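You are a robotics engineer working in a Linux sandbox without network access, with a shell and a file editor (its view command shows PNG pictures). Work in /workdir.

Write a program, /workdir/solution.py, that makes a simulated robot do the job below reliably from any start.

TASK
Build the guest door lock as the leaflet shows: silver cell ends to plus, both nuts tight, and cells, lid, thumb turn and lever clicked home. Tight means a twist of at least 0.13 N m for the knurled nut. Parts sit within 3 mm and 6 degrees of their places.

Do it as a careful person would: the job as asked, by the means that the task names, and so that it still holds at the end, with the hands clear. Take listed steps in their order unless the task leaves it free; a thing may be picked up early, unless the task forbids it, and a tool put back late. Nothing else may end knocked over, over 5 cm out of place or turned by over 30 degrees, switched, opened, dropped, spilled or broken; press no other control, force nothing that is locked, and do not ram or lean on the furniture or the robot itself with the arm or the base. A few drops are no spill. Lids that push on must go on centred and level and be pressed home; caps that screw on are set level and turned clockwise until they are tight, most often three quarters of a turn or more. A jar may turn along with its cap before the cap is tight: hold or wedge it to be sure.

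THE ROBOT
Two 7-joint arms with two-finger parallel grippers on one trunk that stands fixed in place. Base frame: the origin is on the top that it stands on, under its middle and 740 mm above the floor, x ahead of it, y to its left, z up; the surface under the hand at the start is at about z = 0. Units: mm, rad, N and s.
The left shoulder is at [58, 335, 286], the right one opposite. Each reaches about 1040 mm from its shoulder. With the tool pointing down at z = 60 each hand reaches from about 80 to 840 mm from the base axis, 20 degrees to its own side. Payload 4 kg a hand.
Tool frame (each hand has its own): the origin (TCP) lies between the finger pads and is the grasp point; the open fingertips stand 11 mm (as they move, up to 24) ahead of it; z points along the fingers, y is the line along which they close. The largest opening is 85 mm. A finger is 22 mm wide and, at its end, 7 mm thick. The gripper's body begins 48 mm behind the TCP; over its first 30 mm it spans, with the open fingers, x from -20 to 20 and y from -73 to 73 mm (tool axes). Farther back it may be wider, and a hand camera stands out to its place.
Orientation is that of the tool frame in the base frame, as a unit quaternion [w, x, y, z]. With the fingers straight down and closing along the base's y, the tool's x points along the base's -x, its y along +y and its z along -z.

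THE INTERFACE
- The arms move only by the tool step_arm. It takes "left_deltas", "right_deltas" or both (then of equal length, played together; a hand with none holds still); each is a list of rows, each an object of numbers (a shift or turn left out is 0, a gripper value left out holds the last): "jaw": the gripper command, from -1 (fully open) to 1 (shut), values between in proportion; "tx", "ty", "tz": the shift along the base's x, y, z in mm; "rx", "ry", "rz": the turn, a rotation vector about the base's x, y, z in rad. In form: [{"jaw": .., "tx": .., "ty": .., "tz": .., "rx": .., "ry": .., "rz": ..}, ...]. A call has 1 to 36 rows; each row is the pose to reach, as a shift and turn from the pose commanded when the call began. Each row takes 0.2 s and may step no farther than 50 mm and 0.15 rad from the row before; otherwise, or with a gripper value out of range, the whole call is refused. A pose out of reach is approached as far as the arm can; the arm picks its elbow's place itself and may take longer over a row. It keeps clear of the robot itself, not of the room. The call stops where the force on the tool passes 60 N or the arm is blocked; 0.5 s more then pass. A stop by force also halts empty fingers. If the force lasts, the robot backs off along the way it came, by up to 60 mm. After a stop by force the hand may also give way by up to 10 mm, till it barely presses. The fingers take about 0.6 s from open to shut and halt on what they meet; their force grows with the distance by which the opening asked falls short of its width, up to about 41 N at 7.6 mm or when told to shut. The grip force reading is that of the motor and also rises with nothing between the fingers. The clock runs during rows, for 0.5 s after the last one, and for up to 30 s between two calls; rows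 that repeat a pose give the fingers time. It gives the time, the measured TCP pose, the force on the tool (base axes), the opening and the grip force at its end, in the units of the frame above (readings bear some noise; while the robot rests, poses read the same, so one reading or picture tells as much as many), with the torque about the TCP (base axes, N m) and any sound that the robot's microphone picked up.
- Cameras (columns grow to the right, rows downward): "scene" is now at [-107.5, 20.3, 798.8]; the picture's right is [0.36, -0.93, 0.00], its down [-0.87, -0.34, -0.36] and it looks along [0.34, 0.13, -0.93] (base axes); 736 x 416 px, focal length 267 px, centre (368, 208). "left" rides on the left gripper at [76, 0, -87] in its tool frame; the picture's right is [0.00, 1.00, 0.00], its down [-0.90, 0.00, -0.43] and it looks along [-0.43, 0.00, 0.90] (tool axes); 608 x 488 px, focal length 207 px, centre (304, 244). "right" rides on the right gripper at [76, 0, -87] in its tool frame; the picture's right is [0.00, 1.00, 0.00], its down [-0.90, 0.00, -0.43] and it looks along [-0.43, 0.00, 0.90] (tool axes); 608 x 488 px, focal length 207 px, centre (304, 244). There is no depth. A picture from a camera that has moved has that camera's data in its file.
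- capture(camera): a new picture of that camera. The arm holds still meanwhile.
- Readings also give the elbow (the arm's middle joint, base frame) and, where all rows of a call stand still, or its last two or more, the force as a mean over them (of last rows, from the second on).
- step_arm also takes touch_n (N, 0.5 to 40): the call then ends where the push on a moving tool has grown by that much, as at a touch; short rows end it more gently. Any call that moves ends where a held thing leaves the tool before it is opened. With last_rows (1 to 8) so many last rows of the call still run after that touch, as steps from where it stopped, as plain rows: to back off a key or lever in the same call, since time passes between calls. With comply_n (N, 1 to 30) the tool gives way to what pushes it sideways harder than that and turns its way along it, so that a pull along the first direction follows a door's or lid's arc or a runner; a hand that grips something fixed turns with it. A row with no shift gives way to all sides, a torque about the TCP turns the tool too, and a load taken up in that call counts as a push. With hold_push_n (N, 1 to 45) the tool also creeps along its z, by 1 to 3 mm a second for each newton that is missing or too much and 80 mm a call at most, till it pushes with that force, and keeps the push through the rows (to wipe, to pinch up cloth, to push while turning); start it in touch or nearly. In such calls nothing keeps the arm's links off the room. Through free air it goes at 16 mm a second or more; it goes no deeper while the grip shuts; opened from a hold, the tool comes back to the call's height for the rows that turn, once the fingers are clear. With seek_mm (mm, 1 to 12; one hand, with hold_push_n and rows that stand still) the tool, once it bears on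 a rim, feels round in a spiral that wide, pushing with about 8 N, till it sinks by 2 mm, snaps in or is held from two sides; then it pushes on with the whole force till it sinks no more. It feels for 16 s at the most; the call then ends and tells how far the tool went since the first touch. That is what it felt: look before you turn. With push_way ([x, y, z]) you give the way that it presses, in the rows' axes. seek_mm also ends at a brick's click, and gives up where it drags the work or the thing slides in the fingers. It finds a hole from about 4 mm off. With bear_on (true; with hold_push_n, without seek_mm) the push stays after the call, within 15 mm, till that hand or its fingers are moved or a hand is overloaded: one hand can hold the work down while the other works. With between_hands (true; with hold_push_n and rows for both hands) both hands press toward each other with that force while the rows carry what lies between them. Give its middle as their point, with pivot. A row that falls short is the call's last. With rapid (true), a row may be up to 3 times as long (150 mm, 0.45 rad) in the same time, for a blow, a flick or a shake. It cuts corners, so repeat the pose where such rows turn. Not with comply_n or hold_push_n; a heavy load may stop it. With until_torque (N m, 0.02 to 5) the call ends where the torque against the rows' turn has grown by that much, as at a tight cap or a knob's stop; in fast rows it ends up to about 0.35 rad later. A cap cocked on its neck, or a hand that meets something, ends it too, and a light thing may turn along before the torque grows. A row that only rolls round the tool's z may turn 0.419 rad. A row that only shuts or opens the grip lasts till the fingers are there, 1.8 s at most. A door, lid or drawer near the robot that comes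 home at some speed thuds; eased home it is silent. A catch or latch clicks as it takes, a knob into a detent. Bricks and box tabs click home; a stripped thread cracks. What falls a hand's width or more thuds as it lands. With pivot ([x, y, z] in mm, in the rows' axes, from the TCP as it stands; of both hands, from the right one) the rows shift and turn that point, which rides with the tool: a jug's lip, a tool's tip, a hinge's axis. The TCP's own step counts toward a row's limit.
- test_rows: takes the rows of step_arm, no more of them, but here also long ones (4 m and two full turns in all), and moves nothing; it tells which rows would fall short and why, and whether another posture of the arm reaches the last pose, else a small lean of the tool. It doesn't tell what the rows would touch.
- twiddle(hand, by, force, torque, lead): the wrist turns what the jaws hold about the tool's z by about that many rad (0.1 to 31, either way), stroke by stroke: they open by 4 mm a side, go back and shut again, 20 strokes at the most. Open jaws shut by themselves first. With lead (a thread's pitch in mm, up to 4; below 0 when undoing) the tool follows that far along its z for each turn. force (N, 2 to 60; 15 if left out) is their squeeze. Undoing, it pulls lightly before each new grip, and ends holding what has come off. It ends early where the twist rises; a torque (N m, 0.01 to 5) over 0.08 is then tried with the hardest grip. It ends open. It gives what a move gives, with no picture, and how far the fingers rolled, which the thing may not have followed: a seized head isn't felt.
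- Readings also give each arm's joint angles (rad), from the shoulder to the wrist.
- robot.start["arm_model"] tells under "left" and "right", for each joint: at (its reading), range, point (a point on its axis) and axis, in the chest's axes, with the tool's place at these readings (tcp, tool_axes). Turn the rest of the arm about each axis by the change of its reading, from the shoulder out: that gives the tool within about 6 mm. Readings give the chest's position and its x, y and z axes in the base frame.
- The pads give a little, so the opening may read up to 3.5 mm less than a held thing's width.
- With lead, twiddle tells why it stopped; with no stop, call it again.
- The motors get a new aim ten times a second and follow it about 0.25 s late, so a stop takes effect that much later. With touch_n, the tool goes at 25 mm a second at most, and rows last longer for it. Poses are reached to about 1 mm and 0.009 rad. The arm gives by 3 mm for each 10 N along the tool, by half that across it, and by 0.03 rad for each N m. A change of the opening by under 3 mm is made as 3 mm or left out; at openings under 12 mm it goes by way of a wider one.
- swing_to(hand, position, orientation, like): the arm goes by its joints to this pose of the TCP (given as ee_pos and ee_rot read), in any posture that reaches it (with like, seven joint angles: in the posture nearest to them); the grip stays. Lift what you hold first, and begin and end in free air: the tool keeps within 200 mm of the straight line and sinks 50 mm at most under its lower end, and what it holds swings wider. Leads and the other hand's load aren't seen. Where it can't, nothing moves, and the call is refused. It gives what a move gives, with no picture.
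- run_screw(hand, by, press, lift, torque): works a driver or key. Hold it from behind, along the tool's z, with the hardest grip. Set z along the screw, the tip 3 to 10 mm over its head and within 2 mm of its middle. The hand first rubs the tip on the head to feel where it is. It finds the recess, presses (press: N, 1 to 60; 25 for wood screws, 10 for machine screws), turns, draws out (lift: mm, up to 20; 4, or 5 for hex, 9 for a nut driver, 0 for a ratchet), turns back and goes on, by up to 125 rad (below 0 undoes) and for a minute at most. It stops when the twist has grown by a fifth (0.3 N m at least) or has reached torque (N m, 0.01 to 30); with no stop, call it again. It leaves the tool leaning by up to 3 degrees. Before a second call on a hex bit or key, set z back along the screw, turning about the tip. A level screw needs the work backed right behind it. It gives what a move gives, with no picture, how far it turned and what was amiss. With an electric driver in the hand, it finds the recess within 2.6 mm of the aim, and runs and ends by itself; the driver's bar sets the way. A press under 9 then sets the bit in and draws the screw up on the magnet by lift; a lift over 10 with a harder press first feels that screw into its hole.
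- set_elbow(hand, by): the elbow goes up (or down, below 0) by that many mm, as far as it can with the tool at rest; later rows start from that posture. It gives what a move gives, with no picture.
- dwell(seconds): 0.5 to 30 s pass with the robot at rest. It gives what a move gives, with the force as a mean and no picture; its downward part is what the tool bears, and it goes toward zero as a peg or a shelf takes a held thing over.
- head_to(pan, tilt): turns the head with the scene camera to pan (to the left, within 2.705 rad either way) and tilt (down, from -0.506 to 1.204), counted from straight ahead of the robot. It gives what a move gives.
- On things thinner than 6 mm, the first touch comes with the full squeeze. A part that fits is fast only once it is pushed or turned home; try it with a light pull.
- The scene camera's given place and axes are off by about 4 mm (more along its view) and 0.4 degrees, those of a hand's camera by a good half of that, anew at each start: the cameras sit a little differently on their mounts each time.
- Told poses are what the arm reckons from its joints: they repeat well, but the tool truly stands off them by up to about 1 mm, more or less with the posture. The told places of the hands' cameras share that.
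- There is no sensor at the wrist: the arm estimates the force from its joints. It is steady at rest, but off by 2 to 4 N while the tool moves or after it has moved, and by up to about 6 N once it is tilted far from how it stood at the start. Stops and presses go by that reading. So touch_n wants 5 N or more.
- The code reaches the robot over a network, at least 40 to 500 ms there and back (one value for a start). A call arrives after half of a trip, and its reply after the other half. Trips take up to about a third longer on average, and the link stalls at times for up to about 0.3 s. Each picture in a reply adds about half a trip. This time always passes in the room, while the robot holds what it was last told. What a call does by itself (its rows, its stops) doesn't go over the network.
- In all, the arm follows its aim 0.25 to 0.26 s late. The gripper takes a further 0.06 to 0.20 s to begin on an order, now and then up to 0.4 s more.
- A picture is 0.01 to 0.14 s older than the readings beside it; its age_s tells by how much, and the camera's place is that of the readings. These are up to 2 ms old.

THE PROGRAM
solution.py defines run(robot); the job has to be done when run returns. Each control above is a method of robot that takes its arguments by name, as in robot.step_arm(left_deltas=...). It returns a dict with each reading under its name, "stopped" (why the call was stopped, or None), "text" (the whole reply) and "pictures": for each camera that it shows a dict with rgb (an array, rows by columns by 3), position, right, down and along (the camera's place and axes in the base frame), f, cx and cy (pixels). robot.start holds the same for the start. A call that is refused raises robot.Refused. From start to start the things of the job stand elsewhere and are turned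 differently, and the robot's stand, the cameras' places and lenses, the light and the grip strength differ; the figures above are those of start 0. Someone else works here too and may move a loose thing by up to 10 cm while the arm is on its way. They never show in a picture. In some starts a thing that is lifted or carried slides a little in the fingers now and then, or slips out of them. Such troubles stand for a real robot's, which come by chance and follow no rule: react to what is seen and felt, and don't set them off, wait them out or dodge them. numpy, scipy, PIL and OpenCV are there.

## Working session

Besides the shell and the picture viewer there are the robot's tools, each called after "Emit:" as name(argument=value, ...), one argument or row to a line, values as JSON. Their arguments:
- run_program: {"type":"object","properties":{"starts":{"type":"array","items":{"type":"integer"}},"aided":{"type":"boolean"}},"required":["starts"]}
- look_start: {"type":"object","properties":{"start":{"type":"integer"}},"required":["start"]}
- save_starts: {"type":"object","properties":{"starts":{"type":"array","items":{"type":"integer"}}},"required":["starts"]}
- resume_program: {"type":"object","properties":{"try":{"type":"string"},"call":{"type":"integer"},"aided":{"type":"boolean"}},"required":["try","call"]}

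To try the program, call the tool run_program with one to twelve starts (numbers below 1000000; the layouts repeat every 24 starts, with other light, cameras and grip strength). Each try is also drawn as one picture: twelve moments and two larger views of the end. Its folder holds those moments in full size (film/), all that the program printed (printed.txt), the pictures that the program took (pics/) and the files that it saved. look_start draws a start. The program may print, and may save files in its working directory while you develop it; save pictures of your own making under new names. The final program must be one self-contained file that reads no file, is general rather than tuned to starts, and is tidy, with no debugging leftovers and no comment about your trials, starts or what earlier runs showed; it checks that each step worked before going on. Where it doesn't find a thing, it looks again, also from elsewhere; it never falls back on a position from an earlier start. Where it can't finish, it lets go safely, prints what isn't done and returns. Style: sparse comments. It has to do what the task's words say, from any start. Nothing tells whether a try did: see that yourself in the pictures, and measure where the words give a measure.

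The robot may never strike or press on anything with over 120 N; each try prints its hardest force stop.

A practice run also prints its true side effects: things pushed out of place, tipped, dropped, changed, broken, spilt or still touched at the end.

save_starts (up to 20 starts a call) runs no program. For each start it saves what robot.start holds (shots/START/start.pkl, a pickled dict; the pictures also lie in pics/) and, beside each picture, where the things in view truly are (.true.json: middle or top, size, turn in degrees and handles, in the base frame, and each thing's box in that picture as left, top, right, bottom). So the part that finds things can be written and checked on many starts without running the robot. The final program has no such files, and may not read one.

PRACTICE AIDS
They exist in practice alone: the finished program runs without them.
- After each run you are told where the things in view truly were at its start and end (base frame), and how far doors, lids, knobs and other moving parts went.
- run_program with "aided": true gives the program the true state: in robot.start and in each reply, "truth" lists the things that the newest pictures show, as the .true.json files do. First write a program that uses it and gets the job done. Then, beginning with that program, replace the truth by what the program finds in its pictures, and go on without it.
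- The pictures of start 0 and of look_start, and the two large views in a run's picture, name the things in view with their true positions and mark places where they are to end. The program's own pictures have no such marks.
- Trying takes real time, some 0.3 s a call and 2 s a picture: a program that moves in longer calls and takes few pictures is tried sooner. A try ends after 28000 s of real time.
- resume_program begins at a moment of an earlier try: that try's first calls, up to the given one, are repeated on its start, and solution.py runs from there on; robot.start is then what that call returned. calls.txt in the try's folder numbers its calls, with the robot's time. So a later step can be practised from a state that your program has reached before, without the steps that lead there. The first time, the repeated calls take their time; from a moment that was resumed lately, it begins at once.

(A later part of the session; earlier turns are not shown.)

Emit:
run_program(
  starts=[168,169,170,171,172,173,174,175,176,177,178,179],
  aided=true,
)

```text
start 168: the program ran to its end; ended at 540 s after 230 calls; force stops 0; side effects: none; picture: runs/021_start168/film.png
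truly, at the start (base frame, mm): spring cassette middle [413.0, 304.0, 7.0], turned 92.0 degrees; lock circuit board middle [112.0, 153.0, 7.0], turned 43.0 degrees; square spindle middle [477.0, 405.0, 41.0], turned -93.0 degrees; brass tailpiece middle [474.0, 355.0, 34.0], turned -93.0 degrees; cell holder middle [216.0, 415.0, 7.0], turned 88.0 degrees; lock cover middle [484.0, 9.0, 13.0], turned 59.0 degrees; lock cell middle [279.0, 596.0, 7.0], turned 92.0 degrees; lock cell middle [381.0, 404.0, 7.0], turned -149.0 degrees; lock cell middle [147.0, 290.0, 7.0], turned 30.0 degrees; lock cell middle [231.0, 278.0, 7.0], turned -139.0 degrees; knurled nut middle [596.0, -234.0, 7.0], turned 86.0 degrees; battery lid middle [308.0, -367.0, 13.0], turned -104.0 degrees; thumb turn middle [370.0, -205.0, 11.0], turned 7.0 degrees; door lever middle [115.0, -152.0, 11.0], turned -108.0 degrees; cell rest middle [340.0, 485.0, 5.0], turned -90.0 degrees; leaflet middle [673.0, 87.0, 133.0], turned -90.0 degrees
truly, at the end (base frame, mm): spring cassette middle [295.0, 152.0, 72.0], turned 0.0 degrees; lock circuit board middle [112.0, 153.0, 7.0], turned 43.0 degrees; square spindle middle [295.0, 152.0, 80.0], turned -90.0 degrees; cell holder middle [295.0, -40.0, 72.0], turned -90.0 degrees; lock cover middle [295.0, 113.0, 74.0], turned -90.0 degrees; lock cell middle [279.0, 596.0, 7.0], turned 92.0 degrees; lock cell middle [381.0, 404.0, 7.0], turned -149.0 degrees; lock cell middle [147.0, 290.0, 7.0], turned 30.0 degrees; lock cell middle [231.0, 278.0, 7.0], turned -139.0 degrees; knurled nut middle [596.0, -234.0, 7.0], turned 86.0 degrees; battery lid middle [308.0, -367.0, 13.0], turned -104.0 degrees; thumb turn middle [295.0, 108.0, 98.0],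 turned 90.0 degrees; door lever middle [346.0, 152.0, 110.0], turned -90.0 degrees
The lock is built.
real 1515 s, cpu 100 s

start 169: the program ran to its end; ended at 610 s after 235 calls; force stops 0; side effects: none; picture: runs/021_start169/film.png
truly, at the start (base frame, mm): spring cassette middle [523.0, 439.0, 7.0], turned 115.0 degrees; lock circuit board middle [365.0, 254.0, 7.0], turned -96.0 degrees; square spindle middle [499.0, 260.0, 41.0], turned -70.0 degrees; brass tailpiece middle [516.0, 213.0, 34.0], turned -70.0 degrees; cell holder middle [244.0, 294.0, 7.0], turned 29.0 degrees; lock cover middle [385.0, -369.0, 13.0], turned 69.0 degrees; lock cell middle [148.0, 446.0, 7.0], turned 13.0 degrees; lock cell middle [335.0, 475.0, 7.0], turned -3.0 degrees; lock cell middle [322.0, 152.0, 7.0], turned 18.0 degrees; lock cell middle [366.0, 331.0, 7.0], turned 101.0 degrees; knurled nut middle [133.0, -299.0, 7.0], turned 158.0 degrees; knurled nut middle [358.0, -540.0, 7.0], turned 118.0 degrees; battery lid middle [258.0, -543.0, 13.0], turned 111.0 degrees; thumb turn middle [421.0, -187.0, 11.0], turned 164.0 degrees; door lever middle [497.0, 37.0, 11.0], turned 71.0 degrees; cell rest middle [333.0, 433.0, 5.0], turned -109.0 degrees
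truly, at the end (base frame, mm): lock circuit board middle [365.0, 254.0, 7.0], turned -96.0 degrees; square spindle middle [295.0, 52.0, 80.0], turned -90.0 degrees; cell holder middle [295.0, -140.0, 72.0], turned -90.0 degrees; lock cover middle [295.0, 13.0, 74.0], turned -90.0 degrees; lock cell middle [335.0, 475.0, 7.0], turned -3.0 degrees; lock cell middle [322.0, 152.0, 7.0], turned 18.0 degrees; lock cell middle [366.0, 331.0, 7.0], turned 101.0 degrees; knurled nut middle [133.0, -299.0, 7.0], turned 158.0 degrees; knurled nut middle [358.0, -540.0, 7.0], turned 118.0 degrees; battery lid middle [258.0, -543.0, 13.0], turned 111.0 degrees; thumb turn middle [295.0, 8.0, 98.0], turned -90.0 degrees; door lever middle [346.0, 52.0, 110.0], turned -90.0 degrees
The lock is built.
real 1558 s, cpu 96 s

start 170: the program ran to its end; ended at 2619 s after 1051 calls; force stops 3, the hardest at 60 N; side effects: none; picture: runs/021_start170/film.png
truly, at the start (base frame, mm): spring cassette middle [101.0, 26.0, 7.0], turned 34.0 degrees; lock circuit board middle [422.0, -364.0, 7.0], turned 130.0 degrees; square spindle middle [475.0, -25.0, 41.0], turned -73.0 degrees; brass tailpiece middle [490.0, -72.0, 34.0], turned -73.0 degrees; cell holder middle [250.0, -129.0, 7.0], turned 4.0 degrees; lock cover middle [359.0, -614.0, 13.0], turned -10.0 degrees; lock cell middle [518.0, 77.0, 7.0], turned -29.0 degrees; lock cell middle [479.0, -271.0, 7.0], turned 60.0 degrees; lock cell middle [387.0, -45.0, 7.0], turned -69.0 degrees; lock cell middle [466.0, 142.0, 7.0], turned -60.0 degrees; knurled nut middle [578.0, -660.0, 7.0], turned 123.0 degrees; knurled nut middle [263.0, -702.0, 7.0], turned 75.0 degrees; battery lid middle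 [221.0, -834.0, 13.0], turned 142.0 degrees; thumb turn middle [434.0, -719.0, 11.0], turned 86.0 degrees; door lever middle [121.0, -537.0, 11.0], turned -73.0 degrees; spindle block middle [490.0, -72.0, 13.0], turned -73.0 degrees
truly, at the end (base frame, mm): spring cassette middle [101.0, 26.0, 7.0], turned 34.0 degrees; lock circuit board middle [422.0, -364.0, 7.0], turned 130.0 degrees; square spindle middle [475.0, -25.0, 41.0], turned -73.0 degrees; cell holder middle [250.0, -129.0, 7.0], turned 4.0 degrees; lock cover middle [295.0, -286.0, 74.0], turned -90.0 degrees; lock cell middle [518.0, 77.0, 7.0], turned -29.0 degrees; lock cell middle [479.0, -271.0, 7.0], turned 60.0 degrees; lock cell middle [387.0, -45.0, 7.0], turned -69.0 degrees; lock cell middle [466.0, 142.0, 7.0], turned -60.0 degrees; knurled nut middle [295.0, -366.0, 98.0], turned -122.0 degrees; knurled nut middle [297.0, -615.0, 7.0], turned 114.0 degrees; battery lid middle [221.0, -834.0, 13.0], turned 142.0 degrees; thumb turn middle [434.0, -719.0, 11.0], turned 86.0 degrees
Stopped the nut could not be fitted
real 4570 s, cpu 174 s

start 171: the program did not end by itself; ended at 112 s after 60 calls; force stops 0; side effects: none; picture: runs/021_start171/film.png
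truly, at the start (base frame, mm): spring cassette middle [240.0, 318.0, 7.0], turned -74.0 degrees; lock circuit board middle [483.0, 406.0, 7.0], turned 127.0 degrees; square spindle middle [492.0, 289.0, 41.0], turned -83.0 degrees; brass tailpiece middle [499.0, 239.0, 34.0], turned -83.0 degrees; cell holder middle [180.0, 50.0, 7.0], turned -55.0 degrees; lock cover middle [492.0, -5.0, 13.0], turned 85.0 degrees; lock cell middle [359.0, 177.0, 7.0], turned 162.0 degrees; lock cell middle [227.0, 448.0, 7.0], turned -34.0 degrees; lock cell middle [293.0, 210.0, 7.0], turned -121.0 degrees; lock cell middle [423.0, 204.0, 7.0], turned -79.0 degrees; knurled nut middle [430.0, -553.0, 7.0], turned 45.0 degrees; knurled nut middle [168.0, -491.0, 7.0], turned 66.0 degrees; battery lid middle [118.0, -173.0, 13.0], turned 116.0 degrees; thumb turn middle [384.0, -497.0, 11.0], turned -145.0 degrees; door lever middle [412.0, -292.0, 18.0], turned 107.0 degrees; cell rest middle [340.0, 385.0, 5.0], turned -90.0 degrees
truly, at the end (base frame, mm): spring cassette middle [240.0, 318.0, 7.0], turned -74.0 degrees; lock circuit board middle [483.0, 406.0, 7.0], turned 127.0 degrees; square spindle middle [492.0, 289.0, 41.0], turned -83.0 degrees; cell holder middle [180.0, 50.0, 7.0], turned -55.0 degrees; lock cover middle [492.0, -5.0, 13.0], turned 85.0 degrees; lock cell middle [359.0, 177.0, 7.0], turned 162.0 degrees; lock cell middle [227.0, 448.0, 7.0], turned -34.0 degrees; lock cell middle [293.0, 210.0, 7.0], turned -121.0 degrees; lock cell middle [423.0, 204.0, 7.0], turned -79.0 degrees; knurled nut middle [430.0, -553.0, 7.0], turned 45.0 degrees; battery lid middle [118.0, -173.0, 13.0], turned 116.0 degrees; thumb turn middle [384.0, -497.0,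 11.0], turned -145.0 degrees; door lever middle [412.0, -292.0, 18.0], turned 107.0 degrees; spindle block middle [499.0, 239.0, 13.0], turned -83.0 degrees; cell rest middle [340.0, 385.0, 5.0], turned -90.0 degrees; leaflet middle [687.0, -143.0, 133.0], turned -85.0 degrees

start 172: the program ran to its end; ended at 868 s after 310 calls; force stops 0; side effects: none; picture: runs/021_start172/film.png
truly, at the start (base frame, mm): spring cassette middle [366.0, 36.0, 7.0], turned 160.0 degrees; lock circuit board middle [234.0, 216.0, 7.0], turned -11.0 degrees; square spindle middle [416.0, 288.0, 41.0], turned -88.0 degrees; brass tailpiece middle [418.0, 238.0, 34.0], turned -88.0 degrees; cell holder middle [251.0, 308.0, 7.0], turned 178.0 degrees; lock cover middle [310.0, -232.0, 13.0], turned 0.0 degrees; lock cell middle [505.0, 471.0, 7.0], turned 67.0 degrees; lock cell middle [340.0, 250.0, 7.0], turned 87.0 degrees; lock cell middle [155.0, 392.0, 7.0], turned -142.0 degrees; lock cell middle [233.0, 482.0, 16.0], turned 52.0 degrees; knurled nut middle [359.0, -287.0, 7.0], turned -101.0 degrees; knurled nut middle [184.0, -408.0, 7.0], turned 83.0 degrees; battery lid middle [264.0, -369.0, 13.0], turned -114.0 degrees; thumb turn middle [320.0, -484.0, 11.0], turned -37.0 degrees; door lever middle [457.0, -298.0, 18.0], turned -170.0 degrees; leaflet middle [615.0, 72.0, 133.0], turned -103.0 degrees
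truly, at the end (base frame, mm): spring cassette middle [245.0, 102.0, 72.0], turned 90.0 degrees; lock circuit board middle [234.0, 216.0, 7.0], turned -11.0 degrees; square spindle middle [245.0, 102.0, 80.0], turned -90.0 degrees; brass tailpiece middle [245.0, 58.0, 73.0], turned -90.0 degrees; cell holder middle [403.0, -34.0, 7.0], turned 135.0 degrees; lock cover middle [310.0, -232.0, 13.0], turned 0.0 degrees; lock cell middle [505.0, 471.0, 7.0], turned 67.0 degrees; lock cell middle [340.0, 250.0, 7.0], turned 87.0 degrees; lock cell middle [233.0, 482.0, 16.0], turned 52.0 degrees; knurled nut middle [359.0, -287.0, 7.0], turned -101.0 degrees; knurled nut middle [184.0, -408.0, 7.0], turned 83.0 degrees; battery lid middle [264.0, -369.0, 13.0], turned -114.0 degrees; thumb turn middle [320.0, -484.0, 11.0], turned -37.0 degrees; door lever middle [457.0, -298.0, 18.0], turned -170.0 degrees
Stopped the holder could not be fitted
real 2000 s, cpu 230 s

start 173: the program ran to its end; ended at 878 s after 196 calls; force stops 0; side effects: none; picture: runs/021_start173/film.png
truly, at the start (base frame, mm): spring cassette middle [312.0, 87.0, 7.0], turned -97.0 degrees; lock circuit board middle [399.0, -124.0, 7.0], turned 106.0 degrees; square spindle middle [401.0, 188.0, 41.0], turned -84.0 degrees; brass tailpiece middle [407.0, 139.0, 34.0], turned -84.0 degrees; cell holder middle [53.0, 176.0, 7.0], turned -85.0 degrees; lock cover middle [299.0, -471.0, 13.0], turned 0.0 degrees; lock cell middle [303.0, 221.0, 16.0], turned 132.0 degrees; lock cell middle [473.0, 295.0, 7.0], turned 165.0 degrees; lock cell middle [166.0, 222.0, 7.0], turned 9.0 degrees; lock cell middle [381.0, 321.0, 7.0], turned -70.0 degrees; knurled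 nut middle [552.0, -526.0, 7.0], turned 116.0 degrees; knurled nut middle [357.0, -339.0, 7.0], turned 47.0 degrees; battery lid middle [227.0, -598.0, 13.0], turned -5.0 degrees; thumb turn middle [415.0, -602.0, 11.0], turned 111.0 degrees; door lever middle [470.0, -237.0, 11.0], turned -58.0 degrees; spindle block middle [407.0, 139.0, 13.0], turned -84.0 degrees
truly, at the end (base frame, mm): spring cassette middle [312.0, 87.0, 7.0], turned -97.0 degrees; lock circuit board middle [399.0, -124.0, 7.0], turned 106.0 degrees; square spindle middle [401.0, 188.0, 41.0], turned -84.0 degrees; brass tailpiece middle [407.0, 139.0, 34.0], turned -84.0 degrees; cell holder middle [53.0, 177.0, 7.0], turned -85.0 degrees; lock cover middle [245.0, -136.0, 74.0], turned -90.0 degrees; lock cell middle [303.0, 221.0, 16.0], turned 132.0 degrees; lock cell middle [473.0, 295.0, 7.0], turned 165.0 degrees; lock cell middle [166.0, 222.0, 7.0], turned 9.0 degrees; lock cell middle [381.0, 321.0, 7.0], turned -70.0 degrees; knurled nut middle [245.0, -216.0, 94.0], turned 124.0 degrees; knurled nut middle [245.0, -60.0, 94.0], turned 81.0 degrees; battery lid middle [227.0, -598.0, 13.0], turned -5.0 degrees; thumb turn middle [415.0, -602.0, 11.0], turned 111.0 degrees; door lever middle [470.0, -237.0, 11.0], turned -58.0 degrees
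The lock is built.
real 1963 s, cpu 113 s

start 174: the program ran to its end; ended at 1500 s after 298 calls; force stops 0; side effects: none; picture: runs/021_start174/film.png
truly, at the start (base frame, mm): spring cassette middle [483.0, 171.0, 7.0], turned 175.0 degrees; lock circuit board middle [206.0, 188.0, 7.0], turned -110.0 degrees; square spindle middle [529.0, 101.0, 41.0], turned -86.0 degrees; brass tailpiece middle [533.0, 51.0, 34.0], turned -86.0 degrees; cell holder middle [421.0, -187.0, 7.0], turned -14.0 degrees; lock cover middle [292.0, -473.0, 13.0], turned 5.0 degrees; lock cell middle [323.0, -42.0, 7.0], turned -21.0 degrees; lock cell middle [345.0, 195.0, 7.0], turned -11.0 degrees; lock cell middle [333.0, 59.0, 7.0], turned 48.0 degrees; lock cell middle [119.0, 103.0, 7.0], turned -121.0 degrees; knurled nut middle [552.0, -570.0, 7.0], turned 179.0 degrees; knurled nut middle [392.0, -730.0, 7.0], turned 86.0 degrees; battery lid middle [192.0, -704.0, 13.0], turned 29.0 degrees; door lever middle [519.0, -426.0, 16.0], turned -54.0 degrees; lever rest middle [505.0, -447.0, 20.0], turned -155.0 degrees; spindle block middle [533.0, 51.0, 13.0], turned -86.0 degrees
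truly, at the end (base frame, mm): spring cassette middle [483.0, 171.0, 7.0], turned 175.0 degrees; lock circuit board middle [206.0, 188.0, 7.0], turned -110.0 degrees; square spindle middle [529.0, 101.0, 41.0], turned -86.0 degrees; brass tailpiece middle [533.0, 51.0, 34.0], turned -86.0 degrees; cell holder middle [421.0, -187.0, 7.0], turned -14.0 degrees; lock cover middle [295.0, -187.0, 74.0], turned -90.0 degrees; lock cell middle [323.0, -42.0, 7.0], turned -21.0 degrees; lock cell middle [345.0, 195.0, 7.0], turned -11.0 degrees; lock cell middle [333.0, 59.0, 7.0], turned 48.0 degrees; lock cell middle [119.0, 103.0, 7.0], turned -121.0 degrees; knurled nut middle [295.0, -266.0, 94.0], turned -171.0 degrees; knurled nut middle [295.0, -110.0, 94.0], turned -101.0 degrees; battery lid middle [192.0, -704.0, 13.0], turned 29.0 degrees; door lever middle [519.0, -426.0, 16.0], turned -54.0 degrees
The lock is built.
real 2944 s, cpu 152 s

start 175: the program ran to its end; ended at 1299 s after 407 calls; force stops 0; side effects: none; picture: runs/021_start175/film.png
truly, at the start (base frame, mm): spring cassette middle [238.0, 256.0, 7.0], turned -148.0 degrees; lock circuit board middle [437.0, 79.0, 7.0], turned 108.0 degrees; square spindle middle [408.0, 252.0, 41.0], turned -76.0 degrees; brass tailpiece middle [420.0, 203.0, 34.0], turned -76.0 degrees; cell holder middle [272.0, 152.0, 7.0], turned 52.0 degrees; lock cover middle [297.0, -342.0, 13.0], turned -6.0 degrees; lock cell middle [307.0, 269.0, 7.0], turned -83.0 degrees; lock cell middle [112.0, 121.0, 7.0], turned 169.0 degrees; lock cell middle [311.0, 420.0, 7.0], turned -117.0 degrees; lock cell middle [238.0, 425.0, 7.0], turned 135.0 degrees; knurled nut middle [559.0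, -538.0, 7.0], turned 38.0 degrees; knurled nut middle [23.0, -141.0, 7.0], turned -174.0 degrees; battery lid middle [287.0, -471.0, 13.0], turned 16.0 degrees; door lever middle [352.0, -86.0, 11.0], turned -118.0 degrees; oil can middle [660.0, 400.0, 93.0], turned -70.0 degrees; leaflet middle [638.0, -86.0, 133.0], turned -94.0 degrees
truly, at the end (base frame, mm): lock circuit board middle [437.0, 79.0, 7.0], turned 108.0 degrees; square spindle middle [245.0, 2.0, 80.0], turned -90.0 degrees; cell holder middle [245.0, -190.0, 72.0], turned -91.0 degrees; lock cover middle [245.0, -37.0, 74.0], turned -90.0 degrees; lock cell middle [307.0, 269.0, 7.0], turned -83.0 degrees; lock cell middle [112.0, 121.0, 7.0], turned 169.0 degrees; lock cell middle [311.0, 420.0, 7.0], turned -117.0 degrees; lock cell middle [238.0, 425.0, 7.0], turned 135.0 degrees; knurled nut middle [23.0, -141.0, 7.0], turned -174.0 degrees; battery lid middle [287.0, -471.0, 13.0], turned 16.0 degrees; thumb turn middle [245.0, -42.0, 98.0], turned 90.0 degrees; door lever middle [241.0, 121.0, 23.0], turned 89.0 degrees
Stopped the lever could not be fitted
real 2250 s, cpu 188 s

start 176: the program ran to its end; ended at 1510 s after 271 calls; force stops 0; side effects: none; picture: runs/021_start176/film.png
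truly, at the start (base frame, mm): spring cassette middle [407.0, -234.0, 7.0], turned 34.0 degrees; lock circuit board middle [443.0, -96.0, 7.0], turned 102.0 degrees; square spindle middle [318.0, 65.0, 41.0], turned -96.0 degrees; cell holder middle [199.0, 60.0, 7.0], turned 11.0 degrees; lock cover middle [268.0, -524.0, 13.0], turned -3.0 degrees; lock cell middle [70.0, -160.0, 7.0], turned 101.0 degrees; lock cell middle [337.0, 241.0, 7.0], turned 154.0 degrees; lock cell middle [445.0, 128.0, 7.0], turned 47.0 degrees; lock cell middle [170.0, 230.0, 7.0], turned -84.0 degrees; knurled nut middle [37.0, -425.0, 7.0], turned 174.0 degrees; knurled nut middle [402.0, -451.0, 7.0], turned 85.0 degrees; battery lid middle [62.0, -659.0, 13.0], turned -117.0 degrees; thumb turn middle [161.0, -763.0, 11.0], turned 127.0 degrees; door lever middle [389.0, -733.0, 11.0], turned 146.0 degrees; leaflet middle [603.0, -154.0, 133.0], turned -83.0 degrees; lever rest middle [445.0, -550.0, 20.0], turned -180.0 degrees
truly, at the end (base frame, mm): spring cassette middle [407.0, -234.0, 7.0], turned 34.0 degrees; lock circuit board middle [443.0, -96.0, 7.0], turned 102.0 degrees; square spindle middle [318.0, 65.0, 41.0], turned -96.0 degrees; brass tailpiece middle [313.0, 15.0, 34.0], turned -96.0 degrees; cell holder middle [199.0, 60.0, 7.0], turned 11.0 degrees; lock cover middle [245.0, -236.0, 74.0], turned -90.0 degrees; lock cell middle [70.0, -160.0, 7.0], turned 101.0 degrees; lock cell middle [337.0, 241.0, 7.0], turned 154.0 degrees; lock cell middle [445.0, 128.0, 7.0], turned 47.0 degrees; lock cell middle [170.0, 230.0, 7.0], turned -84.0 degrees; knurled nut middle [245.0, -160.0, 94.0], turned -88.0 degrees; knurled nut middle [245.0, -316.0, 94.0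], turned 102.0 degrees; battery lid middle [62.0, -659.0, 13.0], turned -117.0 degrees; thumb turn middle [161.0, -763.0, 11.0], turned 127.0 degrees; door lever middle [389.0, -733.0, 11.0], turned 146.0 degrees
The lock is built.
real 2951 s, cpu 143 s

start 177: the program ran to its end; ended at 644 s after 241 calls; force stops 0; side effects: none; picture: runs/021_start177/film.png
truly, at the start (base frame, mm): spring cassette middle [291.0, 102.0, 7.0], turned -91.0 degrees; lock circuit board middle [363.0, 106.0, 7.0], turned -89.0 degrees; square spindle middle [445.0, 203.0, 41.0], turned -92.0 degrees; brass tailpiece middle [443.0, 153.0, 34.0], turned -92.0 degrees; cell holder middle [163.0, 208.0, 7.0], turned -131.0 degrees; lock cover middle [299.0, -450.0, 13.0], turned 8.0 degrees; lock cell middle [355.0, 174.0, 7.0], turned -64.0 degrees; lock cell middle [513.0, 364.0, 7.0], turned 111.0 degrees; lock cell middle [461.0, 309.0, 7.0], turned 72.0 degrees; lock cell middle [552.0, 317.0, 7.0], turned 86.0 degrees; knurled nut middle [250.0, -534.0, 7.0], turned 75.0 degrees; battery lid middle [111.0, -173.0, 13.0], turned -89.0 degrees; thumb turn middle [479.0, -654.0, 11.0], turned 41.0 degrees; door lever middle [424.0, -103.0, 11.0], turned -115.0 degrees; leaflet middle [669.0, -24.0, 133.0], turned -98.0 degrees; spindle block middle [443.0, 153.0, 13.0], turned -92.0 degrees
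truly, at the end (base frame, mm): spring cassette middle [295.0, -48.0, 72.0], turned -90.0 degrees; lock circuit board middle [363.0, 106.0, 7.0], turned -89.0 degrees; square spindle middle [295.0, -48.0, 80.0], turned -90.0 degrees; cell holder middle [295.0, -240.0, 72.0], turned -90.0 degrees; lock cover middle [295.0, -87.0, 74.0], turned -90.0 degrees; lock cell middle [355.0, 174.0, 7.0], turned -64.0 degrees; lock cell middle [513.0, 364.0, 7.0], turned 111.0 degrees; lock cell middle [461.0, 309.0, 7.0], turned 72.0 degrees; lock cell middle [552.0, 317.0, 7.0], turned 86.0 degrees; knurled nut middle [250.0, -534.0, 7.0], turned 75.0 degrees; battery lid middle [111.0, -173.0, 13.0], turned -89.0 degrees; thumb turn middle [295.0, -92.0, 98.0], turned 91.0 degrees; door lever middle [346.0, -48.0, 110.0], turned -90.0 degrees
The lock is built.
real 1631 s, cpu 93 s

start 178: the program ran to its end; ended at 1608 s after 328 calls; force stops 0; side effects: none; picture: runs/021_start178/film.png
truly, at the start (base frame, mm): spring cassette middle [541.0, -222.0, 7.0], turned -151.0 degrees; lock circuit board middle [488.0, -329.0, 7.0], turned 44.0 degrees; square spindle middle [454.0, 4.0, 41.0], turned -80.0 degrees; brass tailpiece middle [463.0, -45.0, 34.0], turned -80.0 degrees; cell holder middle [347.0, -31.0, 7.0], turned 24.0 degrees; lock cover middle [401.0, -649.0, 13.0], turned -119.0 degrees; lock cell middle [170.0, -103.0, 7.0], turned -2.0 degrees; lock cell middle [394.0, -132.0, 7.0], turned -62.0 degrees; lock cell middle [510.0, 90.0, 7.0], turned 1.0 degrees; lock cell middle [95.0, 88.0, 7.0], turned 20.0 degrees; knurled nut middle [283.0, -650.0, 7.0], turned -109.0 degrees; knurled nut middle [422.0, -498.0,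 7.0], turned -44.0 degrees; battery lid middle [144.0, -584.0, 13.0], turned -50.0 degrees; thumb turn middle [280.0, -837.0, 11.0], turned 9.0 degrees; door lever middle [588.0, -609.0, 17.0], turned -43.0 degrees; lever rest middle [558.0, -557.0, 20.0], turned -161.0 degrees
truly, at the end (base frame, mm): spring cassette middle [541.0, -222.0, 7.0], turned -151.0 degrees; lock circuit board middle [488.0, -329.0, 7.0], turned 44.0 degrees; square spindle middle [454.0, 4.0, 41.0], turned -80.0 degrees; brass tailpiece middle [463.0, -45.0, 34.0], turned -80.0 degrees; cell holder middle [347.0, -31.0, 7.0], turned 24.0 degrees; lock cover middle [295.0, -286.0, 74.0], turned -90.0 degrees; lock cell middle [170.0, -103.0, 7.0], turned -2.0 degrees; lock cell middle [394.0, -132.0, 7.0], turned -62.0 degrees; lock cell middle [510.0, 90.0, 7.0], turned 1.0 degrees; lock cell middle [95.0, 88.0, 7.0], turned 20.0 degrees; knurled nut middle [295.0, -366.0, 94.0], turned -85.0 degrees; knurled nut middle [295.0, -210.0, 94.0], turned 65.0 degrees; door lever middle [588.0, -609.0, 17.0], turned -43.0 degrees
The lock is built.
real 3052 s, cpu 168 s

start 179: the program ran to its end; ended at 1370 s after 229 calls; force stops 0; side effects: none; picture: runs/021_start179/film.png
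truly, at the start (base frame, mm): spring cassette middle [296.0, 24.0, 7.0], turned 135.0 degrees; lock circuit board middle [499.0, -158.0, 7.0], turned -52.0 degrees; square spindle middle [485.0, 93.0, 41.0], turned -95.0 degrees; brass tailpiece middle [481.0, 43.0, 34.0], turned -95.0 degrees; cell holder middle [520.0, 266.0, 7.0], turned -72.0 degrees; lock cover middle [288.0, -500.0, 13.0], turned -22.0 degrees; lock cell middle [278.0, 141.0, 16.0], turned -164.0 degrees; lock cell middle [398.0, 71.0, 7.0], turned -38.0 degrees; lock cell middle [154.0, -63.0, 7.0], turned -86.0 degrees; lock cell middle [408.0, -178.0, 7.0], turned -18.0 degrees; knurled nut middle [260.0, -753.0, 7.0], turned 128.0 degrees; knurled nut middle [428.0, -722.0, 7.0], turned 0.0 degrees; battery lid middle [101.0, -620.0, 13.0], turned -162.0 degrees; thumb turn middle [461.0, -652.0, 11.0], turned 45.0 degrees; door lever middle [316.0, -646.0, 11.0], turned -91.0 degrees; leaflet middle [692.0, -164.0, 133.0], turned -83.0 degrees
truly, at the end (base frame, mm): spring cassette middle [296.0, 24.0, 7.0], turned 135.0 degrees; lock circuit board middle [499.0, -158.0, 7.0], turned -52.0 degrees; square spindle middle [485.0, 93.0, 41.0], turned -95.0 degrees; brass tailpiece middle [481.0, 43.0, 34.0], turned -95.0 degrees; cell holder middle [520.0, 266.0, 7.0], turned -72.0 degrees; lock cover middle [295.0, -187.0, 74.0], turned -90.0 degrees; lock cell middle [278.0, 141.0, 16.0], turned -164.0 degrees; lock cell middle [398.0, 71.0, 7.0], turned -38.0 degrees; lock cell middle [154.0, -63.0, 7.0], turned -86.0 degrees; lock cell middle [408.0, -178.0, 7.0], turned -18.0 degrees; knurled nut middle [295.0, -266.0, 94.0], turned -1.0 degrees; knurled nut middle [295.0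, -110.0, 94.0], turned 65.0 degrees; battery lid middle [101.0, -620.0, 13.0], turned -162.0 degrees; thumb turn middle [461.0, -652.0, 11.0], turned 45.0 degrees; door lever middle [316.0, -646.0, 11.0], turned -91.0 degrees
The lock is built.
real 2720 s, cpu 83 s
```

```bash
cd /workdir; cat runs/021_start171/printed.txt | tail -20; tail -5 runs/021_start171/trace.txt | cut -c1-300; tail -3 runs/021_start171/calls.txt | cut -c1-300; ls runs/021_start171
```

```text
56 t108.1 step_ l  p[206.5, 207.0, 230.1] F[-0.1, -0.7, -0.6] w85.1 g0.1 ey341.0 
57 capture left #15
58 t110.8 swing l  p[332.4, 74.4, 209.8] F[0.5, -0.7, 0.0] w85.1 g0.0 ey256.8 
59 t112.2 step_ l  p[332.7, 75.0, 150.0] F[-0.2, -0.8, -0.7] w85.1 g0.1 ey233.0 
60 capture left #16
58 110.8 s swing_to
59 112.2 s step_arm
60 112.3 s capture
calls.txt
film
film.png
pics
printed.txt
solution.py
trace.txt
```

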